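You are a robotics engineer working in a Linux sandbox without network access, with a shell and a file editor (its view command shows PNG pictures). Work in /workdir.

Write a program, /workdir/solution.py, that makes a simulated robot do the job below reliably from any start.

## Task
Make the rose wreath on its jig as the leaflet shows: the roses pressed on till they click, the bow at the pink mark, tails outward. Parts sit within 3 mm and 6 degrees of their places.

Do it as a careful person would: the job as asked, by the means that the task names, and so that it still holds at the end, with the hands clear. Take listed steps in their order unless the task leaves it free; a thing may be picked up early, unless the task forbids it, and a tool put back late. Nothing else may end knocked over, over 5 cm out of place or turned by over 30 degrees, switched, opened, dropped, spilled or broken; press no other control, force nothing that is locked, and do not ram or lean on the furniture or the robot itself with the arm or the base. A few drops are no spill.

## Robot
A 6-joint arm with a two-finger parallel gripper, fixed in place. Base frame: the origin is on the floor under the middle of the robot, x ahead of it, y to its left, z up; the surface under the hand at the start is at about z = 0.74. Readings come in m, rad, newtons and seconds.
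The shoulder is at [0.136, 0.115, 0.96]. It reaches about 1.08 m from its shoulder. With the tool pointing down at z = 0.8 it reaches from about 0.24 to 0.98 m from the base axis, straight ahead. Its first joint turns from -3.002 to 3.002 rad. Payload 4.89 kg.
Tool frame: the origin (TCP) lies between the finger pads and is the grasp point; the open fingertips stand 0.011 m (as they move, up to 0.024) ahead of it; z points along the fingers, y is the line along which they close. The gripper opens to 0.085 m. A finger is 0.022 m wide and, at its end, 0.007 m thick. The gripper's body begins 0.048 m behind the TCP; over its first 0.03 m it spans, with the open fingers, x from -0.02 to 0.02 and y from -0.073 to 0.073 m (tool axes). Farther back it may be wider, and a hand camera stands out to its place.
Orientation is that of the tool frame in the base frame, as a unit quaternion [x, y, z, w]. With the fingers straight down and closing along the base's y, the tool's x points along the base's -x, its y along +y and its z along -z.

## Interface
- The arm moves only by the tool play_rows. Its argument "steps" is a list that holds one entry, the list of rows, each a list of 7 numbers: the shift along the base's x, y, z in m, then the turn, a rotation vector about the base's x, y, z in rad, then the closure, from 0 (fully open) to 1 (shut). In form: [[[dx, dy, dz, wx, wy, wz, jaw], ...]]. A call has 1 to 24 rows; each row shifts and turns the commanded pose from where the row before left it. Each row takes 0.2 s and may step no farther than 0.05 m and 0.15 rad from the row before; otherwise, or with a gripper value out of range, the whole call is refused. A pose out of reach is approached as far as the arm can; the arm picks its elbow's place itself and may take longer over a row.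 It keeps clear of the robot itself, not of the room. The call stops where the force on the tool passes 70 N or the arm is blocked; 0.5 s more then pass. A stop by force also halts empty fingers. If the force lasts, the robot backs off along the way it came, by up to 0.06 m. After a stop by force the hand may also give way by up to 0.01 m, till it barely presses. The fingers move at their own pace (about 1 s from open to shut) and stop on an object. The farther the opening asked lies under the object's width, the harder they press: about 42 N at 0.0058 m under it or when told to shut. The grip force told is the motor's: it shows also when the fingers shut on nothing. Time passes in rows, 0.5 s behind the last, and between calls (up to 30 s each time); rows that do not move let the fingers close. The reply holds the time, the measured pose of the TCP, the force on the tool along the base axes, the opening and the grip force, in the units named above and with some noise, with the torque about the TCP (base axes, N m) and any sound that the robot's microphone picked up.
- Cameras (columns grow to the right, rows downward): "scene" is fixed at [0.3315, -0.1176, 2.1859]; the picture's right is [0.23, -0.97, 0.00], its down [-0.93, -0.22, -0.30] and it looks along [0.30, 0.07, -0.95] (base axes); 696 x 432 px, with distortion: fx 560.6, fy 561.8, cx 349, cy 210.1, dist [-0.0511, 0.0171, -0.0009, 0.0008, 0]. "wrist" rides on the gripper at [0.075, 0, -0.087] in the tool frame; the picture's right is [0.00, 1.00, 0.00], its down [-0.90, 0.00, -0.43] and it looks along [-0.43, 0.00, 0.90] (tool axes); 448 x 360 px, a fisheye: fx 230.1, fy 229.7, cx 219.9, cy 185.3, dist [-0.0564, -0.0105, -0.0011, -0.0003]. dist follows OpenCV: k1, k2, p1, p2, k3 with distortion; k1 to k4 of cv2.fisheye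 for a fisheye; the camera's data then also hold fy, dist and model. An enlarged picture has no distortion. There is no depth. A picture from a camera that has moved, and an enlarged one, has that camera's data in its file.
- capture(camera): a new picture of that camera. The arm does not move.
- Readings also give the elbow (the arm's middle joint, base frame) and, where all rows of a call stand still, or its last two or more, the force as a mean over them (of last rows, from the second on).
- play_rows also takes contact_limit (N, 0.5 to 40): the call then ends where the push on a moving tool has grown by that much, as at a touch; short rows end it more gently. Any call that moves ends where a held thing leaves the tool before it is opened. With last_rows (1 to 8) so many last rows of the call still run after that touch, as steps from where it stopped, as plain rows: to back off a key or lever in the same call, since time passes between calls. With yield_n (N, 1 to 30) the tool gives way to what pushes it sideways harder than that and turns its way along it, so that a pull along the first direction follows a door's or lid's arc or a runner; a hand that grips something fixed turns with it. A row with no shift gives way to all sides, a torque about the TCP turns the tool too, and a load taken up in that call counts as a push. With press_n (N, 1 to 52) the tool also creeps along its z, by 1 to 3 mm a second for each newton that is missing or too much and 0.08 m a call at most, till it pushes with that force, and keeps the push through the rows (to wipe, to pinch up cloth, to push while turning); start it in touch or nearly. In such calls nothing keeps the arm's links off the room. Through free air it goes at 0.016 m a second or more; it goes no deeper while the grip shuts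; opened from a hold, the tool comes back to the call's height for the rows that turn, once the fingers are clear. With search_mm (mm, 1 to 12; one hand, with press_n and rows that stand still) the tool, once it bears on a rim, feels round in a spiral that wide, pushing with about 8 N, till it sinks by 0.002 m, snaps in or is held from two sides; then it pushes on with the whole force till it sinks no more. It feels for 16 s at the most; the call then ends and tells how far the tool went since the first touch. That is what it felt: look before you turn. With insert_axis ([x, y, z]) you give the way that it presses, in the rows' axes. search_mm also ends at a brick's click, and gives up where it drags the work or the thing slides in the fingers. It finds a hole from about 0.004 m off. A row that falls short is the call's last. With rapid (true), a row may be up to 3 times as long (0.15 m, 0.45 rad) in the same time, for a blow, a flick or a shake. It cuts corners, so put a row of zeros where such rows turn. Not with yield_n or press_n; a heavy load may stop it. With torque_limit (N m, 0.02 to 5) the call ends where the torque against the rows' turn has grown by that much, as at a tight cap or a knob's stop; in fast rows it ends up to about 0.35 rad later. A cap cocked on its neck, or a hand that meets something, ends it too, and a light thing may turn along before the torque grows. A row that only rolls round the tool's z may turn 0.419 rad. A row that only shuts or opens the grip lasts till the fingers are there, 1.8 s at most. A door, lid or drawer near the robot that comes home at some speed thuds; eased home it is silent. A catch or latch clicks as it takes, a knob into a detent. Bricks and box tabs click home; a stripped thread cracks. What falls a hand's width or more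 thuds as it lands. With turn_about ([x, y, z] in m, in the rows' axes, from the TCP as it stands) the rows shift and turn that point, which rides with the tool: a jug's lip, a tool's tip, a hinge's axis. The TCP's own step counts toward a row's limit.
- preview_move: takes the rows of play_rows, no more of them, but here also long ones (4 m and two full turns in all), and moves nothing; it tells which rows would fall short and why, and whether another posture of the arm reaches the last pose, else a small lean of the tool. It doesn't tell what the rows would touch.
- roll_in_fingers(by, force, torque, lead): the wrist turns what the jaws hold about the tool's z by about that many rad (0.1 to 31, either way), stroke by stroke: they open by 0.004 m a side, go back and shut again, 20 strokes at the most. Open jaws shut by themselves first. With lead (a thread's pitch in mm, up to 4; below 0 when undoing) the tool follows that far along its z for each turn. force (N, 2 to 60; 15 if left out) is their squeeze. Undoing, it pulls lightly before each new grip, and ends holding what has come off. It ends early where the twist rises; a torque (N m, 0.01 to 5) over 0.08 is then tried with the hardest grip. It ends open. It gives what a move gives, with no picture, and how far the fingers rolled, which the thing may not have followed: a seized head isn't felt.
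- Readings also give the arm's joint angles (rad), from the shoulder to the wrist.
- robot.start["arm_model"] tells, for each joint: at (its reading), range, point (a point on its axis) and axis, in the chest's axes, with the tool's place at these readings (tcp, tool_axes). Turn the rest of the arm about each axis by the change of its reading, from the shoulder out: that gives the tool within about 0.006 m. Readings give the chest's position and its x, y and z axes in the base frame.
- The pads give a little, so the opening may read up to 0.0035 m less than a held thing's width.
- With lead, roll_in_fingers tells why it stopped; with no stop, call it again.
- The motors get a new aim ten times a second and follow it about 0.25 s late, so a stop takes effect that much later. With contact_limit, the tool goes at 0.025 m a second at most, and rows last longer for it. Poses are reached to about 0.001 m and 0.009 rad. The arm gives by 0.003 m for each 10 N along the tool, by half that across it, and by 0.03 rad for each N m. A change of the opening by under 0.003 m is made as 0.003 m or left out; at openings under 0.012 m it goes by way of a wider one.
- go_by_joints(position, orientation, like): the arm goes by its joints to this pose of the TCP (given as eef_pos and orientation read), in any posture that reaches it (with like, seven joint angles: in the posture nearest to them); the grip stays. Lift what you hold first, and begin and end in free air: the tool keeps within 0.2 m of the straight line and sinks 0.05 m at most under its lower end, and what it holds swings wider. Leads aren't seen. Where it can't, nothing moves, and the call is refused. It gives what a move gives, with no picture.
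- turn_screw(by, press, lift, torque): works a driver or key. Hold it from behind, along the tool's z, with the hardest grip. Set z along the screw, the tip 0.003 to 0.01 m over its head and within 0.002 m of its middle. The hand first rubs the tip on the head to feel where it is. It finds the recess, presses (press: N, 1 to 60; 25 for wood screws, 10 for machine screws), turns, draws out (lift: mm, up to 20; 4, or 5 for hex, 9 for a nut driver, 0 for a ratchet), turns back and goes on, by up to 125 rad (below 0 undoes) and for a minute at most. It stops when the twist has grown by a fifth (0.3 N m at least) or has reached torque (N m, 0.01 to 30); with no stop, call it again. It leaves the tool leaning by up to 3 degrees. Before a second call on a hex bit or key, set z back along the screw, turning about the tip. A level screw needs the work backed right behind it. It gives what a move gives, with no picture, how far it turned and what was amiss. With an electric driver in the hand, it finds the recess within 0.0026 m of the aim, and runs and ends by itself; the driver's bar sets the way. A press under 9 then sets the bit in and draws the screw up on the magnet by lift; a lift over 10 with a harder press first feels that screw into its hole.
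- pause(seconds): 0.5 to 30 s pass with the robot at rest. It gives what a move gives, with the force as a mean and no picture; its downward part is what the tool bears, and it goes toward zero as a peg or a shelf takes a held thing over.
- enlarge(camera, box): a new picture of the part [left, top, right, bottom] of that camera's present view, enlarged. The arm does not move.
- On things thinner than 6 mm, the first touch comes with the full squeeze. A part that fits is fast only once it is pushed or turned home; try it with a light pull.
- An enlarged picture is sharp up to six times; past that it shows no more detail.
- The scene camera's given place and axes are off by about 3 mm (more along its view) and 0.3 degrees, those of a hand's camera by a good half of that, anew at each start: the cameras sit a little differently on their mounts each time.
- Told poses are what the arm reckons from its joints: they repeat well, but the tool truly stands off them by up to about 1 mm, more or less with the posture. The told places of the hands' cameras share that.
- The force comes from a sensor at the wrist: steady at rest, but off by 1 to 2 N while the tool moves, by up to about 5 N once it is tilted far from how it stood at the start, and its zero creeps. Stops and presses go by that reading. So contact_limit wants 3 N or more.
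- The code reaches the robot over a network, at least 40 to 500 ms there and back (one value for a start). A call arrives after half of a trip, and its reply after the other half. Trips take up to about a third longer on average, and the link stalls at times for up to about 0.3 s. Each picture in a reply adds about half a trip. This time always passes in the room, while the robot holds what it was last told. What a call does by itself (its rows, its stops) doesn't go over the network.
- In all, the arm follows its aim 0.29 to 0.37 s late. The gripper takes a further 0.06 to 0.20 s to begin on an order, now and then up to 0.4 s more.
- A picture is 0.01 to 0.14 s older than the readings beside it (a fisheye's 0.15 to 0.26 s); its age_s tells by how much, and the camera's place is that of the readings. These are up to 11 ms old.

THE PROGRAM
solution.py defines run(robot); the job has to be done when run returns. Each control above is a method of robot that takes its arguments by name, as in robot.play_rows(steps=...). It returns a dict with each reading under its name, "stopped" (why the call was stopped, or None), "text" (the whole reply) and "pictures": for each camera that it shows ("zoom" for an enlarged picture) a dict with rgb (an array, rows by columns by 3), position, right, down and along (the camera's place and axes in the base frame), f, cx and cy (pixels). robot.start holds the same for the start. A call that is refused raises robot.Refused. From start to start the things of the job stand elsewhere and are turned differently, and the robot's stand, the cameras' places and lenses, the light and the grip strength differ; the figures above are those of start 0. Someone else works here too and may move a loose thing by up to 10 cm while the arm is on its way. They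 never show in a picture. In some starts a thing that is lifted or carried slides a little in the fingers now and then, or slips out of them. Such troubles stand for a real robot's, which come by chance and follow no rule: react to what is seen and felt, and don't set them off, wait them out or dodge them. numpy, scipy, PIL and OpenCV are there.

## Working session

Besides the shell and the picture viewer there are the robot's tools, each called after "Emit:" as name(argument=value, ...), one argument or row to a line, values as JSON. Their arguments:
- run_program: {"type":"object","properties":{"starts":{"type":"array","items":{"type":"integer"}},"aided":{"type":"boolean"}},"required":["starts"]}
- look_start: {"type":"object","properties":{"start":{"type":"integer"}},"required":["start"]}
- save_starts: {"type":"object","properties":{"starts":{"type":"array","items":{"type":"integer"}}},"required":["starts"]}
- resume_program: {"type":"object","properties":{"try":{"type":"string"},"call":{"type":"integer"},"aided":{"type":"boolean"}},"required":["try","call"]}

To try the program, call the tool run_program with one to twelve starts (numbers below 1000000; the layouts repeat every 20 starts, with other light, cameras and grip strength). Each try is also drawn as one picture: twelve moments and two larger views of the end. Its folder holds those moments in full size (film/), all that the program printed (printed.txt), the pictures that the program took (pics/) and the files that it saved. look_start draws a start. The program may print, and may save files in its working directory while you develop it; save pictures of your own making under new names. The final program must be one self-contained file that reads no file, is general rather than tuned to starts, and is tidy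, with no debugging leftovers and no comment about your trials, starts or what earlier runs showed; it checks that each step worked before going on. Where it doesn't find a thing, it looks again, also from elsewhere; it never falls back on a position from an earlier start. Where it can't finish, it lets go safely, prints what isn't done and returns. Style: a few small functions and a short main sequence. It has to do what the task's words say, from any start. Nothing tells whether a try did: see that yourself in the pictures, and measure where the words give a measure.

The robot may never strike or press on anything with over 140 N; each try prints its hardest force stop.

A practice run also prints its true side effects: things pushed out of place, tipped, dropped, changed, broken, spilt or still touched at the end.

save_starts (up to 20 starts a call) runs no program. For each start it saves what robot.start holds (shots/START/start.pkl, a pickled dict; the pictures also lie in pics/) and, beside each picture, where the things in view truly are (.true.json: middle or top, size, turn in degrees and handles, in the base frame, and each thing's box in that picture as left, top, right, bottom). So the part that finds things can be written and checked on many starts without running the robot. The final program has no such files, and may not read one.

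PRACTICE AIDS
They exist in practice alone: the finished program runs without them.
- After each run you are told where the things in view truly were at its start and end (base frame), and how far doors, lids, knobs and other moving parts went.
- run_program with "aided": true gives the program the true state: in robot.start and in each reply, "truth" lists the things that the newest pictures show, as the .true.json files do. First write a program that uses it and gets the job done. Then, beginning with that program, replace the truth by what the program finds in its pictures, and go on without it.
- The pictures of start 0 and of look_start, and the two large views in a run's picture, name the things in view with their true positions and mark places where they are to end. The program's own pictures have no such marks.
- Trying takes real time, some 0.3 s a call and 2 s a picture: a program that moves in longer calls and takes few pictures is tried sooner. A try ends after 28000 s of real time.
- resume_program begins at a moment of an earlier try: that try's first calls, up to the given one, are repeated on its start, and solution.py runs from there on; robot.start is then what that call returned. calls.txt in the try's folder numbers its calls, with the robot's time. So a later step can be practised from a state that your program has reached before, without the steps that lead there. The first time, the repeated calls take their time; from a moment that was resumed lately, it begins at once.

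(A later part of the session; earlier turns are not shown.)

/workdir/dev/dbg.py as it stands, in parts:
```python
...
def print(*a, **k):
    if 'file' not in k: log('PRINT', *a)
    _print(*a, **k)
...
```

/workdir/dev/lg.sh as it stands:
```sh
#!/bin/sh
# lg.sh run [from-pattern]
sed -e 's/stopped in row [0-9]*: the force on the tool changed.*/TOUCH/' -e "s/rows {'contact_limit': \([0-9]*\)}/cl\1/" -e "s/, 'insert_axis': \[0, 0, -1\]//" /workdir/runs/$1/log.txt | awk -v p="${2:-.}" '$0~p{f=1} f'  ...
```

```bash
cd /workdir; for s in 120 103 105 107 110 122; do echo == $s; W=170 dev/lg.sh 018_start$s 'PRINT|NOT SEATED|lowered False|JIG|survey|search|cpu'; done
```

```text
== 120
  34 t  65 survey
  42 t  81 match dowelled arc (22.5 206.6 739.7) yaw -11 tilt 0 fit 0.48
  42 t  81 tumbled  dowelled arc (18.7 266.4 739.2) yaw 17 tilt 3 fit 0.21 ('true', array([-111.7,  223.7,  763. ]), 'tilt', 0)
  48 t  96 match dowelled arc (13.2 274.3 740.4) yaw 26 tilt 1 fit 0.63
  48 t  96 tumbled  dowelled arc False fit 0.00 ('true', array([-111.7,  223.7,  763. ]), 'tilt', 0)
  56 t 116 match dowelled arc (-251.1 -168.0 740.2) yaw 11 tilt 0 fit 0.95
  56 t 116 plan cost 0.35
  56 t 116 pick dowelled arc direct w39 o57 l0 lean 0 q [ -42.   25.  124.  149.   90. -142.]
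  61 t 122    cl6 z 767.7 F [ 0.9  0.4 -0.6] o 57.2 
  65 t 130   load o 39.3 fit 0.98 -> 0.98 [ 0.1  0.  -0.4 -0.1 -0.5  0.2]
  65 t 130      true in hand [-0.2 14.   5.7] yaw 11.0 tilt 0 tool yaw -169
  67 t 135   load o 39.3 fit 0.98 -> 0.98 [ 0.7  0.3 -0.3  0.1 -0.1 -0.2]
  67 t 135      true in hand [-0.5 16.1  5.5] yaw -90.0 tilt 1 tool yaw 90
  75 t 143    cl6 z 779.8 F [ 1.2 -0.5  0. ] o 39.3 TOUCH
  75 t 148   lowered True [ 0.1 -0.5  0.8 -0.  -0.1  0.1]
  85 t 166 SEATED dowelled arc fit 0.78 [ 0.8 -0.9 -0.4  0.2 -0.1 -0.1]
  93 t 181 match dowelled arc (-96.0 222.9 739.8) yaw 1 tilt 1 fit 0.96
  93 t 181 plan cost 0.31
  93 t 181 pick dowelled arc direct w39 o57 l0 lean 1 q [  4.  36. 103. 140.  90.  93.]
  99 t 190    cl6 z 767.1 F [ 0.5 -0.3 -0.3] o 57.2 
 103 t 198   load o 39.3 fit 0.96 -> 0.97 [ 0.5  0.1 -0.5  0.2 -0.2  0.1]
 103 t 198      true in hand [  1.6 -14.4   4.6] yaw 1.0 tilt 0 tool yaw 0
 105 t 203   load o 39.3 fit 0.96 -> 0.96 [ 0.2 -0.2 -0.2  0.   0.  -0. ]
 105 t 203      true in hand [  0.6 -13.5   4.5] yaw 90.0 tilt 1 tool yaw 90
 109 t 208    cl6 z 779.4 F [0.1 0.1 0.1] o 39.3 TOUCH
 109 t 212   lowered True [ 0.3 -0.1  0.6 -0.1 -0.1  0. ]
 119 t 230 SEATED dowelled arc fit 0.74 [ 0.6 -0.1 -1.  -0.3 -0.3  0. ]
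 127 t 246 match plain arc (-64.3 -273.2 739.7) yaw 9 tilt 1 fit 0.93
 127 t 246 plan cost 0.35
 127 t 246 pick plain arc direct w39 o57 l0 lean 1 q [-38.  45.  85. 129.  91.  43.]
 132 t 254    cl6 z 767.9 F [ 0.5 -1.1 -0.1] o 57.2 
 136 t 262   load o 39.3 fit 0.86 -> 0.87 [ 0.5 -0.5 -0.6  0.1  0.   0. ]
 136 t 262      true in hand [  1.1 -13.9  16.9] yaw 9.0 tilt 0 tool yaw 9
 137 t 262    rows {} z 848.4 F [-0.1 -0.9 -1.2] o 0.0 heard: thud | stopped in row 6: the held thing left the tool; the commanded pose is now the measured one
 137 t 264 PRINT Trying again: the plain arc has slipped out.
 146 t 281 tumbled JIG plain arc False fit 0.00 ('true', array([  7.3, 240.8, 751. ]), 'tilt', 0)
 146 t 281 tumbled JIG plain arc False fit 0.00 ('true', array([  7.3, 240.8, 751. ]), 'tilt', 0)
 154 t 297 match plain arc (-124.9 -264.5 739.5) yaw 13 tilt 1 fit 0.93
 154 t 297 plan cost 0.34
 154 t 297 pick plain arc direct w39 o57 l0 lean 1 q [-40.  39.  97. 135.  91.  37.]
 163 t 308    cl6 z 767.8 F [ 0.7 -0.3  0. ] o 57.2 
 167 t 316   load o 39.3 fit 0.85 -> 0.87 [ 0.1 -0.5 -0.6  0.   0.3 -0.1]
 167 t 316      true in hand [  0.4 -13.8  17.2] yaw 13.0 tilt 0 tool yaw 13
 170 t 323   load o 39.3 fit 0.32 -> 0.94 [0.4 0.2 6.4 1.  0.3 0.3]
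 170 t 323      true in hand [ -0.2 -15.   24.2] yaw 180.0 tilt 0 tool yaw 180
 173 t 327    cl6 z 794.7 F [ 1.3  0.4 -0.9] o 39.3 
 174 t 332    cl6 z 787.5 F [ 0.4  0.3 -0.3] o 39.3 TOUCH
 174 t 335   lowered True [ 1.1  0.3  1.2 -0.2 -0.3 -0.2]
 184 t 354 SEATED plain arc fit 0.59 [ 0.9  0.1  0.1 -0.2  0.1  0. ]
 192 t 369 match plain arc (21.7 240.7 739.6) yaw 3 tilt 1 fit 0.95
 192 t 369 plan cost 0.36
 192 t 369 pick plain arc direct w39 o57 l0 lean 1 q [  4.  49.  77. 125.  90.  91.]
 199 t 380    cl6 z 767.3 F [ 0.2 -0.3 -0.2] o 57.2 
 203 t 388   load o 39.3 fit 0.52 -> 0.89 [0.1 0.  3.9 0.5 0.2 0. ]
 203 t 388      true in hand [  1.1 -14.5  21.2] yaw 3.0 tilt 1 tool yaw 3
 205 t 390   load o 39.3 fit 0.91 -> 0.91 [ 0.3 -0.2 -0.   0.  -0.   0. ]
 205 t 390      true in hand [  1.8 -14.4  21.7] yaw 0.0 tilt 1 tool yaw -0
 211 t 397    cl6 z 792.3 F [ 0.8  0.  -0.4] o 39.3 
 212 t 402    cl6 z 784.5 F [ 0.7 -0.6  1.3] o 39.3 TOUCH
 212 t 405   lowered True [ 0.   0.2  1.  -0.2  0.  -0.1]
 222 t 423 SEATED plain arc fit 0.52 [ 0.  -0.4 -0.5 -0.2  0.  -0. ]
 231 t 442 match leaf collar (235.3 309.0 739.1) yaw 72 tilt 0 fit 0.98
 231 t 442 plan cost 1.33
 231 t 442 pick leaf collar STAGE w21 o39 l24 lean 24 q [  8.  72.  39. 135.  93.   8.]
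 240 t 452    cl6 z 770.8 F [0.6 0.8 2.7] o 38.7 
 244 t 460   load o 20.8 fit 0.30 -> 0.98 [-1.8 -0.1 -1.4 -0.   0.9 -0.5]
 244 t 460      true in hand [ 1.3  1.3 26.2] yaw 1.0 tilt 0 tool yaw 90
 247 t 469    cl4 z 770.2 F [ 0.9 -0.2 -0.5] o 20.8 TOUCH
 259 t 493 match leaf collar (-259.2 28.6 740.0) yaw 54 tilt 0 fit 0.98
 259 t 493 plan cost 0.24
 259 t 493 pick leaf collar direct w21 o39 l0 lean 0 q [-21.  20. 133. 153.  90.  -2.]
 268 t 504    cl6 z 769.6 F [ 0.3 -0.2  0.7] o 39.3 TOUCH
 272 t 513   load o 20.4 fit 0.99 -> 0.99 [-0.3  0.2  0.5  0.   0.1 -0.7]
 272 t 513      true in hand [-0.5 -3.6 24.1] yaw -89.0 tilt 0 tool yaw 72
 274 t 518   load o 20.4 fit 1.00 -> 1.00 [-0.3 -0.1 -0.3 -0.1 -0.1  0.1]
 274 t 518      true in hand [-1.7 -4.5 24.4] yaw 54.0 tilt 0 tool yaw -145
 277 t 521    cl6 z 804.3 F [0.8 0.3 0.2] o 20.4 TOUCH
 277 t 527   lowered True [ 0.5  0.1 -0.1 -0.1  0.1 -0. ]
 286 t 546 SEATED leaf collar fit 0.63 [ 1.  -0.9 -0.6  0.3  0.2 -0.1]
 295 t 564 match leaf collar (155.7 -314.3 739.8) yaw 67 tilt 0 fit 0.96
 295 t 564 plan cost 1.27
 295 t 564 pick leaf collar STAGE w21 o39 l12 lean 12 q [-32.  70.  38. 120.  88.  -9.]
 300 t 570    cl6 z 770.6 F [0.3 0.9 2.6] o 38.7 
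 304 t 579   load o 20.4 fit 0.93 -> 0.99 [-0.5  0.4  0.4 -0.2  0.2  1.5]
 304 t 579      true in hand [ 1.4  2.8 25.6] yaw -6.0 tilt 0 tool yaw 67
 307 t 586    cl4 z 771.7 F [ 1.1  0.1 -0.5] o 20.4 TOUCH
 319 t 610 match leaf collar (-230.7 -150.1 740.0) yaw 53 tilt 0 fit 0.98
 319 t 610 plan cost 0.21
 319 t 610 pick leaf collar direct w21 o39 l0 lean 0 q [-38.  26. 122. 148.  90.  -1.]
 326 t 619    cl6 z 769.4 F [ 0.2 -0.2  0.9] o 38.7 TOUCH
 330 t 627   load o 20.4 fit 0.87 -> 0.99 [-0.9  0.3  0.2 -0.2  0.4 -1.2]
 330 t 627      true in hand [-2.7  2.5 23.9] yaw -18.0 tilt 0 tool yaw 53
 331 t 627    rows {} z 846.7 F [ 0.   0.  -1.1] o 0.0 stopped in row 5: the held thing left the tool; the commanded pose is now the measured one
 331 t 629 PRINT Trying again: the leaf collar has slipped out.
 340 t 647 tumbled JIG leaf collar False fit 0.00 ('true', array([106.3, 196.9, 746. ]), 'tilt', 0)
 340 t 647 tumbled JIG leaf collar False fit 0.00 ('true', array([106.3, 196.9, 746. ]), 'tilt', 0)
 348 t 662 match leaf collar (-210.4 -148.2 740.0) yaw 34 tilt 0 fit 0.98
 348 t 662 plan cost 0.23
 348 t 662 pick leaf collar direct w21 o39 l0 lean 0 q [-37.  27. 119. 146.  90.  19.]
 355 t 670    cl6 z 769.1 F [-1.2  0.7  4.9] o 38.7 
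 359 t 680   load o 20.4 fit 0.99 -> 0.99 [-0.5  0.2  0.6 -0.3  0.2 -0.5]
 359 t 680      true in hand [-2.2  1.8 24.6] yaw -37.0 tilt 0 tool yaw 34
 361 t 683   load o 20.4 fit 0.95 -> 0.96 [-0.5 -0.2  0.  -0.1 -0.2  0.1]
 361 t 683      true in hand [-2.3  1.8 24. ] yaw -90.0 tilt 0 tool yaw -19
 369 t 690    cl6 z 803.9 F [0.3 0.3 2.2] o 20.4 
 370 t 696    cl6 z 803.8 F [-0.4  0.7  6.9] o 20.4 
 370 t 697   lowered True [ 0.4 -0.3 -0.8  0.1 -0.1 -0. ]
 379 t 715 SEATED leaf collar fit 0.62 [ 0.6  0.8 -0.3 -0.4  0.  -0.8]
 387 t 730 match leaf collar (52.8 -261.6 740.0) yaw 68 tilt 0 fit 0.98
 387 t 730 plan cost 0.14
 387 t 730 pick leaf collar direct w21 o39 l0 lean 0 q [-32.  57.  61. 117.  90. -10.]
 392 t 736    cl6 z 769.0 F [0.  1.  2.9] o 38.7 
 396 t 744   load o 20.4 fit 0.98 -> 1.00 [-0.6  0.2  0.4 -0.1  0.2 -1.5]
 396 t 744      true in hand [-3.4  2.3 23.7] yaw -2.0 tilt 0 tool yaw 68
 398 t 747   load o 20.4 fit 1.00 -> 1.00 [-0.4  0.   0.2 -0.2  0.1 -0.1]
 398 t 747      true in hand [-3.2  1.8 23.8] yaw -18.0 tilt 0 tool yaw 52
 406 t 755    cl6 z 825.1 F [ 0.9  0.4 -0.4] o 20.4 TOUCH
 407 t 757    rows {'press_n': 12, 'search_mm': 4} z 804.0 F [-1.  -0.4 -0.6] o 20.4 the tool went since the first touch: [0.0032, 0.0005, 0.0] | stopped in row 4: it san
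 407 t 767   lowered True [ 4.   0.6 -0.5 -0.4  0.5 -0.1]
 423 t 798 SEATED leaf collar fit 0.55 [ 2.6  0.9 -0.7 -0.4 -0.7 -3.7]
 423 t 798 SEATED leaf collar fit 0.91 [ 2.5  0.9  0.3  0.1  0.3 -3.3]
 431 t 812 match leaf collar (107.3 199.5 739.9) yaw 47 tilt 0 fit 0.98
 431 t 812 plan cost 0.17
 431 t 812 pick leaf collar direct w21 o39 l0 lean 0 q [  1.  58.  59. 116.  90. -10.]
 436 t 818    cl6 z 769.0 F [-0.6 -0.2  2.5] o 38.4 
 440 t 827   load o 20.4 fit 0.78 -> 0.99 [-1.4 -0.1 -0.  -0.1  0.1 -0.8]
 440 t 827      true in hand [ 1.4 -3.3 24.4] yaw -96.0 tilt 0 tool yaw 101
 442 t 829   load o 20.4 fit 0.99 -> 1.00 [-0.2  0.1  0.3 -0.   0.4 -0. ]
 442 t 829      true in hand [ 1.3 -3.5 24.1] yaw -90.0 tilt 0 tool yaw 107
 445 t 834    cl6 z 807.0 F [ 0.5 -0.4 -0.7] o 20.4 TOUCH
 445 t 840   lowered True [ 0.9  0.1  2.2  0.1 -0.4 -0.1]
 454 t 856 SEATED leaf collar fit 0.55 [ 0.4 -0.3 -1.2 -0.  -0.  -0.5]
 463 t 875 match rose (158.1 -420.7 739.2) yaw 12 tilt 1 fit 0.87
 463 t 875 plan cost 1.39
 463 t 875 pick rose STAGE w49 o67 l30 lean 31 q [-42.  71.  42. 138.  71. -34.]
 472 t 884    cl6 z 773.9 F [1.6 0.9 0.1] o 67.2 
 476 t 892   load o 49.7 fit 0.67 -> 0.72 [-0.3 -0.1  0.9 -0.1  0.9  0.1]
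 476 t 892      true in hand [ 1.6  0.9 14.6] yaw 33.0 tilt 0 tool yaw 87
 479 t 901    cl4 z 774.2 F [ 1.1  0.3 -0.9] o 48.4 TOUCH
 491 t 926 match rose (-230.5 -148.7 739.5) yaw 7 tilt 1 fit 0.94
 491 t 926 plan cost 0.11
 491 t 926 pick rose direct w49 o67 l0 lean 1 q [-39.  24. 123. 148.  89.  -1.]
 498 t 934    cl6 z 775.7 F [-0.1  0.   0. ] o 67.2 
 502 t 943   load o 49.1 fit 0.97 -> 0.97 [ 0.6  0.1 -0.2  0.   0.   0.1]
 502 t 943      true in hand [ 0.8  0.7 14.6] yaw -18.0 tilt 0 tool yaw 52
 504 t 947   load o 49.1 fit 0.97 -> 0.99 [-0.9 -0.2 -0.3 -0.1 -0.4  0.1]
 504 t 947      true in hand [ 0.9 -0.  14.5] yaw -100.0 tilt 0 tool yaw -30
 507 t 951    cl6 z 823.5 F [0.4 0.6 0.8] o 49.1 TOUCH
 507 t 955   lowered True [ 0.3 -0.4  1.5 -0.4  0.1  0.2]
 508 t 955    rows {'press_n': 25} z 812.7 F [-2.1  0.1 16.5] o 48.4 heard: snap
 517 t 975 SEATED rose fit 0.70 [ 0.4 -0.3 -1.1  0.   0.3  0. ]
 525 t 991 match rose (-227.7 -328.5 739.2) yaw 1 tilt 2 fit 0.89
 525 t 991 plan cost 0.04
 525 t 991 pick rose direct w49 o67 l0 lean 2 q [-52.  33. 107. 142.  90.   8.]
 531 t 999    cl6 z 775.7 F [ 0.6  0.8 -0.5] o 67.2 
 535 t1008   load o 48.8 fit 0.95 -> 0.99 [ 0.5 -0.1  0.1  0.1  0.4  0. ]
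 535 t1008      true in hand [ 0.1  0.8 15.2] yaw -32.0 tilt 0 tool yaw 30
 537 t1011   load o 48.8 fit 0.98 -> 0.98 [ 0.3 -0.  -0.1  0.   0.7  0. ]
 537 t1011      true in hand [-0.3  0.5 15.2] yaw -2.0 tilt 1 tool yaw 60
 543 t1017    cl6 z 823.5 F [0.1 0.  0.8] o 48.8 TOUCH
 543 t1022   lowered True [ 0.5  0.6  0.8 -0.  -0.   0.2]
 544 t1022    rows {'press_n': 25} z 812.7 F [-0.2  0.9 18. ] o 48.0 heard: snap
 554 t1042 SEATED rose fit 0.69 [ 0.5  0.2 -0.6 -0.2  0.2  0. ]
 562 t1057 match rose (-202.8 395.1 739.2) yaw 5 tilt 1 fit 0.92
 562 t1057 plan cost 0.13
 562 t1057 pick rose direct w49 o67 l0 lean 1 q [ 22.  33. 106. 140.  89.   2.]
 571 t1068    cl6 z 776.0 F [-0.6 -0.2 -0.3] o 67.2 
 575 t1076   load o 49.1 fit 0.97 -> 0.99 [-0.   0.2 -0.3  0.3 -0.  -0.1]
 575 t1076      true in hand [ 1.4  0.5 15. ] yaw -165.0 tilt 0 tool yaw 110
 577 t1081   load o 49.1 fit 0.95 -> 0.94 [-0.2 -0.1 -0.   0.3 -0.3 -0. ]
 577 t1081      true in hand [ 0.9  0.1 14.9] yaw -65.0 tilt 0 tool yaw -150
 580 t1085    cl6 z 823.6 F [0.  0.6 0.1] o 49.1 TOUCH
 580 t1089   lowered True [ 0.2 -0.2  1.   0.1 -0.2 -0.1]
 581 t1089    rows {'press_n': 25} z 813.3 F [-3.6 -1.  16.8] o 48.4 heard: snap
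 591 t1112 SEATED rose fit 0.72 [ 0.5 -0.  -1.2  0.1  0.4  0.2]
 599 t1126 match rose (-243.7 200.3 739.8) yaw 6 tilt 1 fit 0.93
 599 t1126 plan cost 0.07
 599 t1126 pick rose direct w49 o67 l0 lean 1 q [  1.  22. 128. 151.  89.  -5.]
 603 t1132    cl6 z 778.3 F [ 0.1  0.2 -0.7] o 67.2 
 607 t1141   load o 49.7 fit 0.98 -> 0.99 [ 0.4 -0.2 -0.   0.2  0.4  0. ]
 607 t1141      true in hand [ 0.8  0.  16.8] yaw 41.0 tilt 0 tool yaw 96
 609 t1144   load o 49.7 fit 1.00 -> 1.00 [ 0.1 -0.1 -0.2 -0.   0.   0.1]
 609 t1144      true in hand [ 0.1  0.4 15.9] yaw 64.0 tilt 1 tool yaw 120
 612 t1148    cl6 z 824.9 F [-0.1 -0.2  0.8] o 49.7 TOUCH
 612 t1152   lowered True [ 0.3 -0.7  1.3  0.1 -0.1 -0.1]
 613 t1152    rows {'press_n': 25} z 815.9 F [-0.8  0.7 18.4] o 49.1 heard: snap
 623 t1173 SEATED rose fit 0.68 [ 0.9 -0.6 -0.9 -0.1  0.  -0.1]
 632 t1190 match berry pick (176.0 266.1 747.8) yaw -63 tilt 70 fit 0.87
 632 t1190 plan cost 0.75
 632 t1190 pick berry pick direct w32 o50 l45 lean 28 q [ -4.  71.  35. 103.  62.  51.]
 641 t1203    cl6 z 774.8 F [-0.4 -0.5  0.2] o 50.4 
 645 t1211   load o 31.6 fit 0.93 -> 0.93 [ 0.2 -0.2  0.1 -0.1  0.1  0.5]
 645 t1211      true in hand [ 4.8  0.9 27.8] yaw -155.0 tilt 70 tool yaw 31
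 647 t1215   load o 31.6 fit 0.73 -> 0.78 [ 0.9  0.6 -0.   0.1 -0.  -0.4]
 647 t1215      true in hand [ 3.5  0.3 27.3] yaw 150.0 tilt 0 tool yaw -15
 651 t1222    cl6 z 805.8 F [1.7 0.3 2.2] o 31.6 
 651 t1227   lowered True [ 0.   0.2 -0.9 -0.  -0.2  0.1]
 661 t1247 SEATED berry pick fit 0.69 [ 0.2  0.1 -1.4 -0.1 -0.1 -0.1]
 669 t1263 match berry pick (0.8 422.2 755.0) yaw -160 tilt 90 fit 0.88
 669 t1263 plan cost 0.74
 669 t1263 pick berry pick direct w32 o50 l45 lean 45 q [  22.   53.  100.  196.  100. -169.]
 675 t1272    cl6 z 766.4 F [0.9 1.9 0.1] o 50.4 
 679 t1281   load o 32.8 fit 0.82 -> 0.84 [ 0.  -0.4  0.4 -0.   0.3 -0. ]
 679 t1281      true in hand [ 9.8 -1.4 25.4] yaw -82.0 tilt 90 tool yaw -83
 683 t1293   load o 32.8 fit 0.78 -> 0.89 [ 1.1  0.5  0.3  0.1  0.  -0.3]
 683 t1293      true in hand [ 9.  -0.1 25.6] yaw -180.0 tilt 1 tool yaw 180
 691 t1302    cl6 z 808.5 F [ 0.2 -0.8  0.9] o 32.8 TOUCH
 691 t1307   lowered True [-0.  -1.2 -0.6  0.1 -0.3 -0.1]
 701 t1328 SEATED berry pick fit 0.63 [ 0.1 -1.2 -1.2  0.2 -0.3 -0.1]
 709 t1343 match bow (64.9 -439.7 767.9) yaw -162 tilt 1 fit 0.85
 709 t1343 plan cost 0.39
 709 t1343 pick bow direct w22 o40 l0 lean 1 q [-42.  72.  25.  97.  89.  31.]
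 715 t1352    cl6 z 810.1 F [-0.4  0.1 -0.8] o 40.4 
 719 t1360   load o 22.0 fit 0.89 -> 0.89 [ 0.1  0.2 -0.5 -0.  -0.1 -0.1]
 719 t1360      true in hand [  2.1 -18.5  36.4] yaw -72.0 tilt 2 tool yaw 18
 721 t1365   load o 22.0 fit 0.71 -> 0.71 [ 0.  -0.1 -0.  -0.3 -0.3  0.2]
 721 t1365      true in hand [  1.2 -19.3  37. ] yaw -90.0 tilt 1 tool yaw 0
 729 t1374    cl6 z 818.8 F [-0.1 -1.1  0.2] o 22.0 TOUCH
 729 t1379   lowered True [ 0.  -0.1  3.3  0.1 -0.2  0.2]
 739 t1397 SEATED bow fit 0.73 [-0.1 -0.2 -0.1  0.1 -2.3  0.2]
 739 t1397 PRINT The wreath is made.
 739 t1397 cpu 71
== 103
  33 t  74 survey
  41 t  91 match dowelled arc (-255.4 -8.8 740.0) yaw -119 tilt 1 fit 0.99
  41 t  91 plan cost 0.24
  41 t  91 pick dowelled arc direct w39 o57 l0 lean 1 q [-31.  21. 131. 153.  89.  -2.]
< truncated lines 230-1083 >
... 0.2 -0.4]
 631 t1516      true in hand [ 6.7  0.3 22.6] yaw -138.0 tilt 70 tool yaw -93
 635 t1530   load o 32.9 fit 0.83 -> 0.88 [ 0.7  0.2  0.  -0.1 -0.1  0.2]
 635 t1530      true in hand [ 7.2  0.1 22.3] yaw 108.0 tilt 0 tool yaw 179
 639 t1537    cl6 z 804.8 F [-0.6  1.9  0.2] o 32.9 TOUCH
 639 t1543   lowered True [ 0.4  0.2 -1.   0.2  0.1 -0. ]
 649 t1568 SEATED berry pick fit 0.56 [ 0.2 -1.7 -1.   0.1  0.1 -0.1]
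 657 t1585 match bow (-155.6 -464.3 757.3) yaw -13 tilt 28 fit 0.80
 657 t1585 plan cost 1.36
 657 t1585 pick bow direct w22 o40 l0 lean 28 q [-48.  64.  40.  81. 106.  58.]
 666 t1603    cl6 z 794.8 F [ 1.5  0.7 -0.9] o 40.5 
 670 t1614   load o 22.0 fit 0.92 -> 0.92 [ 0.6  0.4 -0.9 -0.1  0.2 -0.2]
 670 t1614      true in hand [-0.  20.1 36.9] yaw 77.0 tilt 28 tool yaw -13
 673 t1623   load o 22.0 fit 0.84 -> 0.87 [ 0.8 -0.3  0.   0.   0.2 -0.2]
 673 t1623      true in hand [-0.2 19.8 37.6] yaw -90.0 tilt 0 tool yaw 180
 680 t1634    cl6 z 816.8 F [ 1.2  0.7 -0.4] o 22.0 TOUCH
 680 t1640   lowered True [ 0.4 -0.1  1.  -0.1  0.1  0.1]
 690 t1664 SEATED bow fit 0.61 [-0.4  0.4 -0.  -0.2 -1.4 -0.2]
 690 t1664 PRINT The wreath is made.
 690 t1664 cpu 68
== 122
  34 t  71 survey
  42 t  88 match dowelled arc (-205.3 -156.4 739.5) yaw -38 tilt 0 fit 1.00
  42 t  88 plan cost 0.29
  42 t  88 pick dowelled arc direct w39 o57 l0 lean 0 q [-30.  31. 113. 144.  90. -82.]
  47 t  94    cl6 z 767.6 F [ 0.5  0.8 -0.5] o 57.2 
  51 t 103   load o 39.2 fit 0.98 -> 0.99 [-0.1  0.  -0.5  0.  -0.1  0. ]
  51 t 103      true in hand [ 0.2 14.1  4.5] yaw -38.0 tilt 0 tool yaw 142
  53 t 107   load o 39.2 fit 0.98 -> 0.98 [ 0.4 -0.3 -0.5 -0.2 -0.1 -0.1]
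  53 t 107      true in hand [ 0.1 14.3  5.2] yaw -90.0 tilt 0 tool yaw 90
  57 t 112    cl6 z 779.4 F [0.4 0.6 0.2] o 39.2 TOUCH
  57 t 117   lowered True [ 0.4 -0.1  0.3 -0.2 -0.5  0.1]
  67 t 138 SEATED dowelled arc fit 0.80 [ 0.7  0.4  0.1  0.1 -0.1 -0.1]
  75 t 155 match dowelled arc (-260.1 211.2 739.8) yaw -129 tilt 1 fit 0.98
  75 t 155 plan cost 0.34
  75 t 155 pick dowelled arc direct w39 o57 l0 lean 1 q [   8.   28.  119.  148.   89. -133.]
  79 t 160    cl6 z 769.2 F [ 0.3 -0.2 -1.2] o 57.2 
  83 t 169   load o 39.2 fit 0.94 -> 0.97 [-0.5 -0.3 -0.4  0.  -0.2  0.1]
  83 t 169      true in hand [  0.2 -14.9   7.7] yaw -129.0 tilt 0 tool yaw -129
  85 t 175   load o 39.2 fit 0.41 -> 0.97 [ 0.5  0.2  3.2  0.5 -0.1  0. ]
  85 t 175      true in hand [  0.4 -14.7   9.9] yaw 90.0 tilt 1 tool yaw 90
  88 t 179    cl6 z 785.0 F [-0.6 -0.1 -0.1] o 39.2 TOUCH
  88 t 184   lowered True [ 0.7  0.5  0.8 -0.3  0.   0. ]
  98 t 205 SEATED dowelled arc fit 0.80 [ 1.4  0.  -0.3 -0.3 -0.3 -0. ]
 106 t 222 match plain arc (-194.1 38.0 740.0) yaw -88 tilt 1 fit 0.97
 106 t 222 plan cost 0.29
 106 t 222 pick plain arc direct w39 o57 l0 lean 1 q [-10.  30. 115. 145.  89. -12.]
 110 t 228    cl6 z 769.5 F [-0.3  0.5 -0.5] o 57.2 
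 112 t 233    rows {} z 803.2 F [-0.5 -0.6 -0.6] o 0.0 stopped in row 5: the held thing left the tool; the commanded pose is now the measured one
 112 t 235 PRINT Trying again: the plain arc has slipped out.
 122 t 257 tumbled JIG plain arc False fit 0.00 ('true', array([-193.4,   53.3,  751. ]), 'tilt', 0)
 122 t 257 tumbled JIG plain arc False fit 0.00 ('true', array([-193.4,   53.3,  751. ]), 'tilt', 0)
 130 t 278 match plain arc (-193.4 38.5 740.0) yaw -88 tilt 0 fit 0.97
 130 t 278 plan cost 0.44
 130 t 278 pick plain arc direct w39 o57 l0 lean 0 q [-10.  30. 115. 145.  90. 168.]
 136 t 291    cl6 z 768.1 F [-0.4 -0.2 -0.3] o 56.8 
 140 t 300   load o 39.2 fit 0.84 -> 0.88 [ 0.1  0.2 -0.6  0.5 -0.6  0. ]
 140 t 300      true in hand [  0.4 -14.5  16.7] yaw -88.0 tilt 0 tool yaw -88
 143 t 310   load o 39.2 fit 0.96 -> 0.95 [ 0.1 -0.3 -0.1  0.1  0.2  0.3]
 143 t 310      true in hand [  0.3 -15.1  17.1] yaw 180.0 tilt 0 tool yaw 180
 147 t 316    cl6 z 788.9 F [-0.7  0.3 -0.9] o 39.2 
 148 t 321    cl6 z 779.9 F [-0.7  0.6  0.1] o 39.2 TOUCH
 148 t 324   lowered True [ 0.5 -0.6  0.6  0.  -0.   0.1]
 158 t 346 SEATED plain arc fit 0.62 [ 0.5 -0.3 -0.   0.1 -0.   0.1]
 166 t 363 match plain arc (-14.7 -238.9 739.8) yaw 5 tilt 1 fit 0.97
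 166 t 363 plan cost 0.33
 166 t 363 pick plain arc direct w39 o57 l0 lean 1 q [-28.  52.  71. 123.  90.  57.]
 172 t 373    cl6 z 767.6 F [-0.5  0.4 -0.3] o 57.2 
 176 t 382   load o 39.2 fit 0.90 -> 0.90 [ 0.2 -0.2 -0.   0.2 -0.1  0. ]
 176 t 382      true in hand [  0.7 -14.9  16.8] yaw 5.0 tilt 0 tool yaw 5
 178 t 385   load o 39.2 fit 0.90 -> 0.91 [-0.4  0.2 -0.1  0.2 -0.  -0. ]
 178 t 385      true in hand [ -0.1 -14.3  16.5] yaw 0.0 tilt 1 tool yaw -0
 182 t 390    cl6 z 788.2 F [-1.2 -0.4 -1. ] o 39.2 
 183 t 396    cl6 z 779.7 F [ 0.2  0.2 -0.5] o 39.2 TOUCH
 183 t 399   lowered True [ 0.5 -0.5  0.1  0.1  0.1 -0. ]
 193 t 422 SEATED plain arc fit 0.58 [ 0.2 -0.7 -0.2 -0.2 -0.1 -0. ]
 202 t 442 match leaf collar (174.5 338.2 739.7) yaw 43 tilt 0 fit 0.97
 202 t 442 plan cost 1.33
 202 t 442 pick leaf collar STAGE w21 o39 l24 lean 24 q [ 13.  75.  32. 131.  92.   5.]
 208 t 450    cl6 z 771.6 F [-0.3 -1.1  1.9] o 38.5 
 212 t 460   load o 20.9 fit 0.86 -> 0.98 [-0.9 -0.1  0.2 -0.1  0.4  0.8]
 212 t 460      true in hand [ 5.3 -1.9 26.6] yaw -30.0 tilt 0 tool yaw 97
 215 t 468    cl4 z 772.6 F [-1.  -0.7 -0.4] o 20.9 TOUCH
 227 t 495 match leaf collar (-200.0 210.5 740.2) yaw 27 tilt 0 fit 0.97
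 227 t 495 plan cost 0.24
 227 t 495 pick leaf collar direct w21 o39 l0 lean 0 q [  8.  33. 109. 141.  90.  -1.]
 231 t 501    cl6 z 769.6 F [-0.3 -0.7  0.9] o 38.5 
 235 t 511   load o 20.9 fit 0.93 -> 0.99 [-0.7  0.1  0.6 -0.2  0.2 -1.8]
 235 t 511      true in hand [-2.4 -3.1 25. ] yaw -43.0 tilt 0 tool yaw 99
 237 t 516   load o 20.9 fit 0.99 -> 1.00 [ 0.5  0.2 -0.1 -0.2 -0.  -0.1]
 237 t 516      true in hand [-2.6 -3.5 24. ] yaw 54.0 tilt 0 tool yaw -164
 240 t 519    cl6 z 804.6 F [-0.3 -0.1  2.2] o 20.9 
 241 t 525    cl6 z 804.6 F [ 0.2 -0.1  0.3] o 20.9 TOUCH
 241 t 527   lowered True [-0.  -0.4 -0.3  0.  -0.2  0.3]
 250 t 547 SEATED leaf collar fit 0.64 [ 0.6 -0.9 -0.1  0.5  0.5  0.7]
 258 t 559 match leaf collar (278.6 -283.1 738.9) yaw 40 tilt 0 fit 0.93
 258 t 559 plan cost 2.07
 258 t 559 pick leaf collar STAGE w21 o39 l48 lean 48 q [-28.  90.  14. 148.  67. -23.]
 264 t 566    cl6 z 769.7 F [-1.5 -1.3  3.9] o 38.7 
 268 t 576   load o 20.5 fit 0.62 -> 0.87 [-1.2  0.2  0.   0.2  0.6  0.3]
 268 t 576      true in hand [11.7  4.3 22.8] yaw 112.0 tilt 0 tool yaw 94
 271 t 585    cl4 z 770.2 F [ 0.1 -2.9 -0.8] o 20.5 TOUCH
 283 t 612 match leaf collar (-170.5 -207.8 739.8) yaw 53 tilt 0 fit 0.98
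 283 t 612 plan cost 0.22
 283 t 612 pick leaf collar direct w21 o39 l0 lean 0 q [-32.  35. 104. 139.  90.   4.]
 287 t 618    cl6 z 769.7 F [-0.8  0.4  1.3] o 38.5 
 291 t 628   load o 20.9 fit 0.73 -> 0.99 [-0.8 -0.3  0.3 -0.2  0.2 -2. ]
 291 t 628      true in hand [-0.   4.1 24.9] yaw 55.0 tilt 0 tool yaw 53
 293 t 632   load o 20.9 fit 0.97 -> 1.00 [ 0.   0.6  0.1 -0.1 -0.2  0.1]
 293 t 632      true in hand [-0.   4.1 24.2] yaw -18.0 tilt 0 tool yaw -20
 296 t 636    cl6 z 804.4 F [-1.   0.2  1.2] o 20.9 
 297 t 641    cl6 z 804.4 F [-1.5  0.5  6.5] o 20.9 
 297 t 643   lowered True [ 0.3  0.1 -0.8  0.1  0.1 -0.3]
 306 t 664 SEATED leaf collar fit 0.65 [ 0.3  0.9  0.3 -0.2 -0.  -0.7]
 314 t 681 match leaf collar (-46.8 283.0 739.9) yaw 10 tilt 0 fit 0.98
 314 t 681 plan cost 0.17
 314 t 681 pick leaf collar direct w21 o39 l0 lean 0 q [ 12.  50.  75. 125.  90.  19.]
 319 t 690    cl6 z 769.4 F [-1.3  0.   4.4] o 38.5 
 323 t 699   load o 20.5 fit 0.96 -> 0.98 [-0.5  0.   0.6 -0.2  0.3 -1.5]
 323 t 699      true in hand [-3.2  2.1 24.4] yaw 12.0 tilt 0 tool yaw 82
 325 t 702   load o 20.5 fit 1.00 -> 1.00 [-0.2  0.1  0.2 -0.2 -0.  -0.1]
 325 t 702      true in hand [-3.4  1.8 24.2] yaw 54.0 tilt 1 tool yaw 125
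 331 t 710    cl6 z 804.3 F [-0.4  0.   0.4] o 20.5 
 332 t 716    cl6 z 804.2 F [-1.3  0.2  5.6] o 20.5 
 332 t 717   lowered True [ 0.5  0.2 -1.1 -0.  -0.   0.2]
 341 t 736 SEATED leaf collar fit 0.58 [-0.1 -0.3 -0.6  0.1 -0.  -0.6]
 350 t 755 match leaf collar (83.5 -224.5 740.0) yaw 58 tilt 0 fit 0.98
 350 t 755 plan cost 0.14
 350 t 755 pick leaf collar direct w21 o39 l0 lean 0 q [-24.  65.  45. 109.  90.   8.]
 354 t 760    cl6 z 769.2 F [-1.   0.1  0.5] o 38.7 
 358 t 770   load o 20.9 fit 0.81 -> 1.00 [-0.2 -0.1  0.7 -0.4  0.3 -2.4]
 358 t 770      true in hand [-3.3  1.5 24.5] yaw -12.0 tilt 1 tool yaw 58
 360 t 773   load o 20.9 fit 0.97 -> 0.99 [ 0.1  0.5  0.2 -0.1 -0.  -0.1]
 360 t 773      true in hand [-2.7  2.2 24.4] yaw -18.0 tilt 1 tool yaw 52
 365 t 779    cl6 z 804.4 F [2.1 0.  1.8] o 20.9 
 366 t 785    cl6 z 804.2 F [2.1 2.  6.6] o 20.9 
 366 t 786   lowered True [ 1.  -0.1 -1.  -0.1 -0.2  0.1]
 375 t 806 SEATED leaf collar fit 0.59 [ 0.1  0.9 -0.4  0.1 -0.5 -1.2]
 383 t 823 match rose (-182.9 -387.3 739.6) yaw 0 tilt 1 fit 0.90
 383 t 823 plan cost 0.11
 383 t 823 pick rose direct w49 o67 l0 lean 1 q [-46.  41.  92. 134.  90.  -1.]
 391 t 835    cl6 z 775.4 F [-0.3 -0.1 -0.1] o 67.1 
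 395 t 844   load o 48.8 fit 0.95 -> 1.00 [ 1.1  0.1 -0.4 -0.   0.8  0.1]
 395 t 844      true in hand [ 0.4 -0.1 14.7] yaw -48.0 tilt 0 tool yaw 45
 397 t 849   load o 48.8 fit 0.99 -> 0.98 [-0.   0.2 -0.3 -0.   0.4  0. ]
 397 t 849      true in hand [ 0.   0.  14.6] yaw -124.0 tilt 1 tool yaw -30
 402 t 856    cl6 z 823.0 F [-0.5 -0.4  0.7] o 48.8 TOUCH
 402 t 860   lowered True [ 0.6  0.   1.7  0.   0.1 -0.2]
 403 t 860    rows {'press_n': 25} z 812.9 F [-3.3  0.2 17.1] o 48.4 heard: snap
 412 t 884 SEATED rose fit 0.79 [ 0.4 -0.5 -0.6  0.4  0.3  0.2]
 421 t 903 match rose (-162.0 475.7 739.1) yaw 6 tilt 1 fit 0.92
 421 t 903 plan cost 0.50
 421 t 903 pick rose direct w49 o67 l0 lean 1 q [ 29.  49.  76. 125.  89. -23.]
 426 t 910    cl6 z 775.9 F [0.2 0.  0. ] o 67.1 
 430 t 919   load o 48.4 fit 0.99 -> 0.98 [ 0.8 -0.1 -0.5  0.   0.1 -0. ]
 430 t 919      true in hand [ 0.5 -0.2 14.9] yaw -26.0 tilt 0 tool yaw 141
 432 t 924   load o 48.4 fit 0.95 -> 0.98 [ 0.2 -0.1 -0.5 -0.   0.3 -0. ]
 432 t 924      true in hand [ 0.7  0.1 15. ] yaw 43.0 tilt 0 tool yaw -150
 435 t 928    cl6 z 822.2 F [ 1.4 -0.8 -1.3] o 48.4 heard: snap | TOUCH
 435 t 932   lowered True [ 0.4  0.1  0.4 -0.   0.2 -0.2]
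 445 t 954 SEATED rose fit 0.73 [ 0.2  0.7 -0.6  0.3  0.5  0.1]
 454 t 972 match rose (81.3 185.6 739.0) yaw 6 tilt 1 fit 0.93
 454 t 972 plan cost 0.05
 454 t 972 pick rose direct w49 o67 l0 lean 1 q [  3.  61.  51. 114.  90.  -3.]
 459 t 980    cl6 z 775.9 F [ 0.6 -0.7 -0.5] o 66.9 
 463 t 989   load o 48.4 fit 1.00 -> 0.99 [ 0.4 -0.3 -0.1 -0.   0.2  0.1]
 463 t 989      true in hand [-0.2 -0.3 15.6] yaw 108.0 tilt 0 tool yaw 96
 465 t 992   load o 48.4 fit 0.97 -> 1.00 [ 0.7  0.1  0.  -0.1  0.4  0. ]
 465 t 992      true in hand [ 0.2  0.5 15.6] yaw 132.0 tilt 1 tool yaw 120
 468 t 996    cl6 z 823.9 F [ 1.  -0.6  0.8] o 48.4 TOUCH
 468 t1001   lowered True [ 0.6 -0.1  0.9 -0.   0.1 -0.2]
 469 t1001    rows {'press_n': 25} z 813.2 F [-0.9 -0.1 17. ] o 48.0 heard: snap
 479 t1025 SEATED rose fit 0.69 [ 0.8 -0.1 -0.6 -0.1  0.1 -0.2]
 487 t1046 match rose (-73.2 -400.1 738.9) yaw 6 tilt 1 fit 0.89
 487 t1046 plan cost 0.03
 487 t1046 pick rose direct w49 o67 l0 lean 1 q [-41.  52.  70. 123.  90.  -1.]
 491 t1052    cl6 z 777.1 F [ 0.3  0.2 -1.6] o 67.1 
 495 t1062   load o 49.5 fit 0.97 -> 0.98 [ 0.4 -0.1 -0.2  0.2  0.6 -0. ]
 495 t1062      true in hand [-0.1 -0.  16.3] yaw -74.0 tilt 0 tool yaw 51
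 497 t1064   load o 49.5 fit 1.00 -> 1.00 [ 0.4 -0.  -0.2  0.   0.3  0.1]
 497 t1064      true in hand [-0.   0.7 16.3] yaw -65.0 tilt 1 tool yaw 60
 500 t1069    cl6 z 823.6 F [0.2 0.3 0.5] o 49.5 heard: snap | TOUCH
 500 t1073   lowered True [ 0.5 -0.2 -0.6 -0.  -0.1 -0.2]
 510 t1094 SEATED rose fit 0.71 [ 0.8 -0.3 -0.4  0.1  0.2 -0.1]
 518 t1112 match berry pick (-34.8 414.9 754.6) yaw -42 tilt 89 fit 0.82
 518 t1112 plan cost 0.78
 518 t1112 pick berry pick direct w32 o50 l45 lean 44 q [ 8. 70. 38. 83. 53. 52.]
 527 t1127    cl6 z 765.7 F [ 1.9  3.4 -0.6] o 49.9 
 531 t1136   load o 32.8 fit 0.94 -> 0.95 [-0.3  0.   0.2 -0.   0.2 -0.1]
 531 t1136      true in hand [10.   0.2 24.1] yaw 38.0 tilt 90 tool yaw 38
 533 t1141   load o 32.8 fit 0.74 -> 0.83 [ 1.  -0.   0.2  0.   0.1 -0.2]
 533 t1141      true in hand [10.  -0.3 24.3] yaw -16.0 tilt 1 tool yaw -15
 536 t1146    cl6 z 807.6 F [ 0.1 -1.9  4.2] o 32.8 
 536 t1151   lowered True [ 0.3 -0.5 -0.8  0.1 -0.1 -0.1]
 546 t1175 SEATED berry pick fit 0.64 [ 0.2  0.3 -1.3 -0.1 -0.2  0.1]
 554 t1192 match berry pick (24.8 341.2 755.0) yaw -90 tilt 90 fit 0.86
 554 t1192 plan cost 1.21
 554 t1192 pick berry pick STAGE w15 o33 l-90 lean 1 q [ 15.  62.  51. 112.  91.   3.]
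 559 t1201    cl6 z 772.5 F [ 1.   0.6 -0.8] o 33.2 
 563 t1210   load o 14.7 fit 0.81 -> 0.83 [ 0.4  0.  -0.  -0.  -0.1 -0.5]
 563 t1210      true in hand [11.7 -0.2 17.1] yaw -77.0 tilt 90 tool yaw 102
 566 t1220    cl4 z 772.2 F [0.6 0.  0.1] o 14.7 TOUCH
 578 t1248 match berry pick (-188.2 348.4 754.7) yaw -56 tilt 89 fit 0.82
 578 t1248 plan cost 0.62
 578 t1248 pick berry pick direct w32 o50 l45 lean 44 q [ 6. 50. 78. 97. 57. 42.]
 587 t1263    cl6 z 766.3 F [1.6 2.9 0.1] o 50.4 
 591 t1273   load o 32.8 fit 0.88 -> 0.95 [ 0.4 -0.4  0.5 -0.1  0.2  0.3]
 591 t1273      true in hand [10.1 -0.  24.8] yaw 44.0 tilt 90 tool yaw 45
 594 t1282   load o 32.8 fit 0.89 -> 0.90 [ 0.6  0.4  0.1 -0.  -0.1  0.1]
 594 t1282      true in hand [ 8.8 -0.2 24.6] yaw -180.0 tilt 1 tool yaw -180
 597 t1286    cl6 z 808.0 F [2.5 2.6 1.2] o 32.8 TOUCH
 597 t1292   lowered True [ 0.3 -0.1 -0.5  0.2 -0.2  0. ]
 607 t1314 SEATED berry pick fit 0.61 [ 0.2 -0.9 -1.1 -0.2 -0.1 -0.1]
 616 t1331 match bow (138.8 -456.6 767.4) yaw -154 tilt 2 fit 0.87
 616 t1331 plan cost 1.42
 616 t1331 pick bow STAGE w22 o40 l30 lean 30 q [-31.  77.  26. 129. 104.  30.]
 625 t1344    cl6 z 811.0 F [-0.1 -1.6 -0.7] o 40.0 
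 629 t1354   load o 23.1 fit 0.33 -> 0.78 [-0.1  0.5  0.   0.6 -0.7  4.2]
 629 t1354      true in hand [ 17.3 -19.1  34.9] yaw -69.0 tilt 3 tool yaw 26
 632 t1362    cl4 z 796.8 F [-0.4 -2.   0.6] o 22.9 TOUCH
 644 t1389 match bow (-156.1 -345.7 757.1) yaw -134 tilt 28 fit 0.90
 644 t1389 plan cost 0.89
 644 t1389 pick bow direct w22 o40 l0 lean 28 q [-53.  39.  94. 129.  62. -10.]
 650 t1400    cl6 z 794.9 F [ 0.4  0.2 -0.9] o 40.0 
 654 t1409   load o 22.0 fit 0.87 -> 0.91 [-0.3 -0.6 -0.4  0.  -0.1 -0.2]
 654 t1409      true in hand [ -0.1 -19.6  36.7] yaw -44.0 tilt 28 tool yaw 46
 656 t1414   load o 22.0 fit 0.75 -> 0.77 [ 0.2  0.6 -0.6  0.2 -0.6  0. ]
 656 t1414      true in hand [ -0.1 -19.4  37.3] yaw -90.0 tilt 1 tool yaw 0
 659 t1419    cl6 z 816.3 F [1.  0.2 1. ] o 22.0 TOUCH
 659 t1424   lowered True [ 0.4  0.5 -0.  -0.2  0.3  0.2]
 669 t1446 SEATED bow fit 0.70 [ 0.2  0.  -0.1 -0.1 -1.4 -0.1]
 669 t1446 PRINT The wreath is made.
 669 t1446 cpu 69
```

View /workdir/runs/018_start110/film.png

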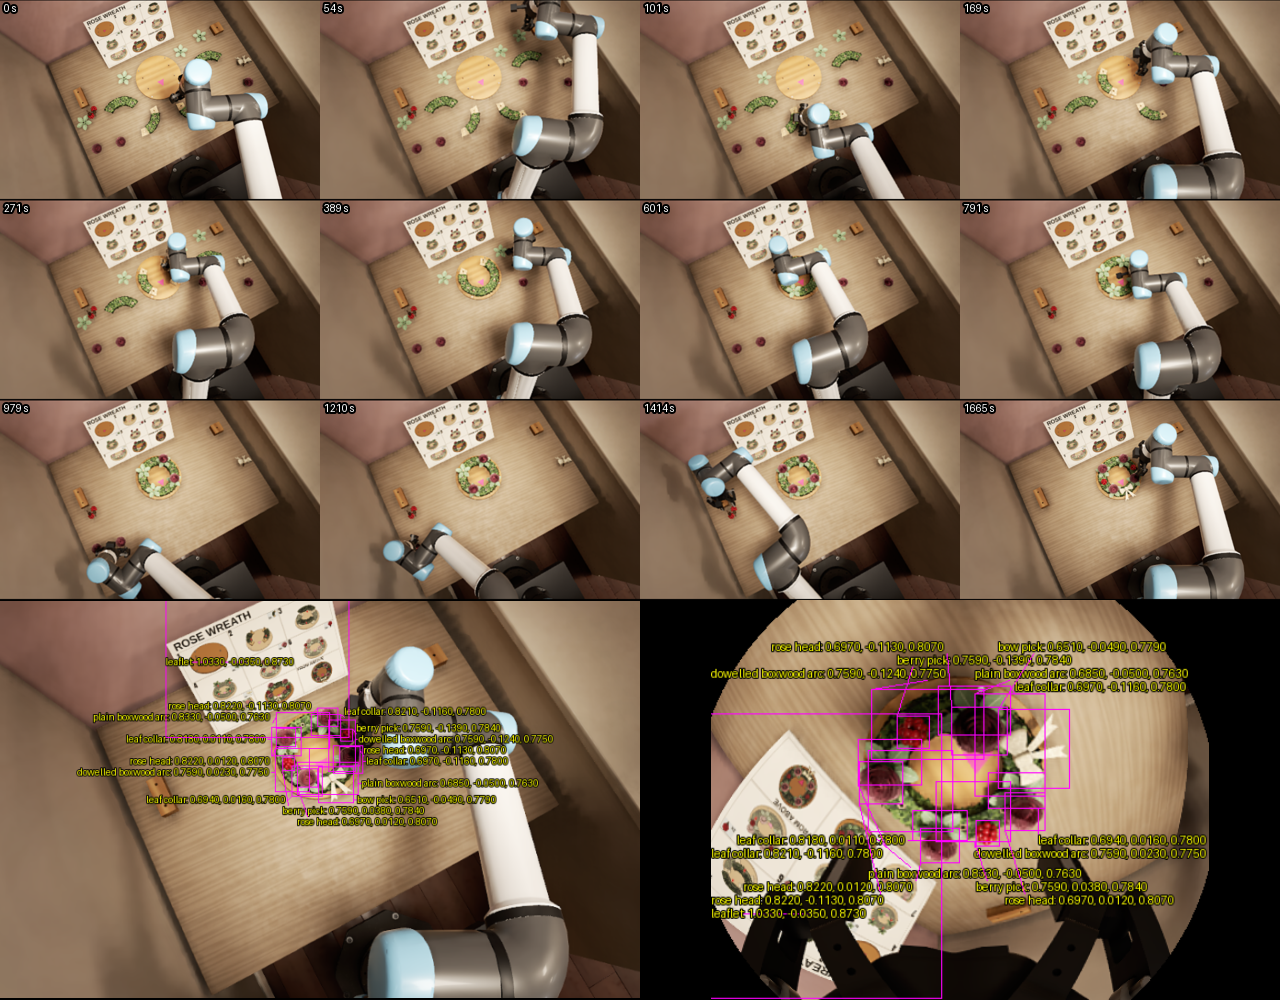

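```bash
cd /workdir; cp -r src src_018; cat dev/lg.sh; awk 'length>120 {print FILENAME":"FNR": "$0}' src/*.py; cat src/*.py > /tmp/all.py; python - <<'E'
import re,ast,collections
s=open('/tmp/all.py').read()
names=collections.Counter(re.findall(r'[A-Za-z_]\w*',s))
t=ast.parse(s)
defs=set()
for n in ast.walk(t):
    if isinstance(n,(ast.FunctionDef,ast.ClassDef)): defs.add(n.name)
    if isinstance(n,ast.Name) and isinstance(n.ctx,ast.Store): defs.add(n.id)
    if isinstance(n,ast.Attribute) and isinstance(n.ctx,ast.Store): defs.add(n.attr)
    if isinstance(n,ast.arg): defs.add(n.arg)
print([d for d in defs if names[d]<2])
print(sorted(((n.end_lineno-n.lineno+1,n.name) for n in ast.walk(t) if isinstance(n,ast.FunctionDef)),reverse=True)[:12])
E
python -m pyflakes /tmp/all.py 2>&1 | head
```

```text
#!/bin/sh
# lg.sh run [from-pattern]
sed -e 's/stopped in row [0-9]*: the force on the tool changed.*/TOUCH/' -e "s/rows {'contact_limit': \([0-9]*\)}/cl\1/" -e "s/, 'insert_axis': \[0, 0, -1\]//" /workdir/runs/$1/log.txt | awk -v p="${2:-.}" '$0~p{f=1} f' | cut -c1-${W:-150}
src/10_core.py:413:         corners = [[[x, y, 1] for x in (flat[:, 0].min(), flat[:, 0].max())] for y in (flat[:, 1].min(), flat[:, 1].max())]
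src/30_fit.py:127:         u, v = np.moveaxis(picture.project(points) * np.linalg.norm(points.mean(1) - picture.eye, axis=1)[:, None, None], -1, 0)
src/30_fit.py:155:         places, attitudes = places[best] + 0.008 * jolts[:, :3], Rotation.from_rotvec(0.3 * jolts[:, 3:]) * attitudes[best]
src/40_parts.py:127:                       for side in (-0.02, 0.02) for angle in span for z in (0, height)]) for span in zip(ends, ends[1:])]
src/40_parts.py:140: DOWELS = [lathe((0.004, 0.045), centre=polar(RING_RADIUS, angle) - RING_RADIUS * X) for angle in (-np.pi / 4, np.pi / 4)]
src/40_parts.py:143: DOWELLED_ARC = Kind("dowelled arc", arc_lumps(np.pi / 8, 0.0063, 0.0034), "green", [(BOXWOOD, slice(6))], ring_piece(0.59), [UPRIGHT],
src/40_parts.py:145: PLAIN_ARC = Kind("plain arc", arc_lumps(np.pi / 4, 0.0072, 0.0045), "green", [(BOXWOOD, slice(6))], ring_piece(0.98), [UPRIGHT],
src/40_parts.py:149: ROSE = Kind("rose", rose_lumps(), "red", [(PETAL, slice(1)), (BOXWOOD, slice(1, 2))], [lathe((0.025, 0))], [UPRIGHT, lying(0.0214, 65, (0, 0, 0.026))],
src/40_parts.py:152: BERRY = Kind("berry pick", berry_lumps(), "red", [(FRUIT, slice(2, 3)), (STEM, slice(2))], [lathe((0.015, 0))], [lying(0.0157, 90, (0, 0, 0.026))],
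src/40_parts.py:158: BOW = Kind("bow", bow_lumps(), "cream", [(RIBBON, slice(2, 9)), (STEM, slice(2))], [lathe((0.028, 0))], [lying(0.0176, 28, (0, 0, 0)) @ shift(-0.018, 0, -0.0096)],
src/50_table.py:150:     masks = [[tinted(picture, tint, table.tone) * mask for picture, mask in zip(pictures, where)] for tint, _ in kind.tints]
src/50_table.py:155:     fits = [(pose, agreement(pictures, kind.lumps, pose)) for pose in poses if apply(pose, kind.body)[:, 2].min() > TABLE - 0.006]
src/60_handle.py:197:     costs = [cost + min(plan_grasp(arm, table, load.kind, tool @ load.pose, seats)[0], 9) for cost, tool in zip(costs, tools)]
['run', '__post_init__']
[(28, 'refine'), (24, 'fit_mount'), (23, 'fill_masks'), (21, 'pick_up'), (21, 'outline'), (21, 'mark_corners'), (20, 'solve'), (19, 'insert'), (19, 'follow'), (17, 'place_part'), (16, 'view'), (16, 'set_down')]
python3.13: No module named pyflakes
```

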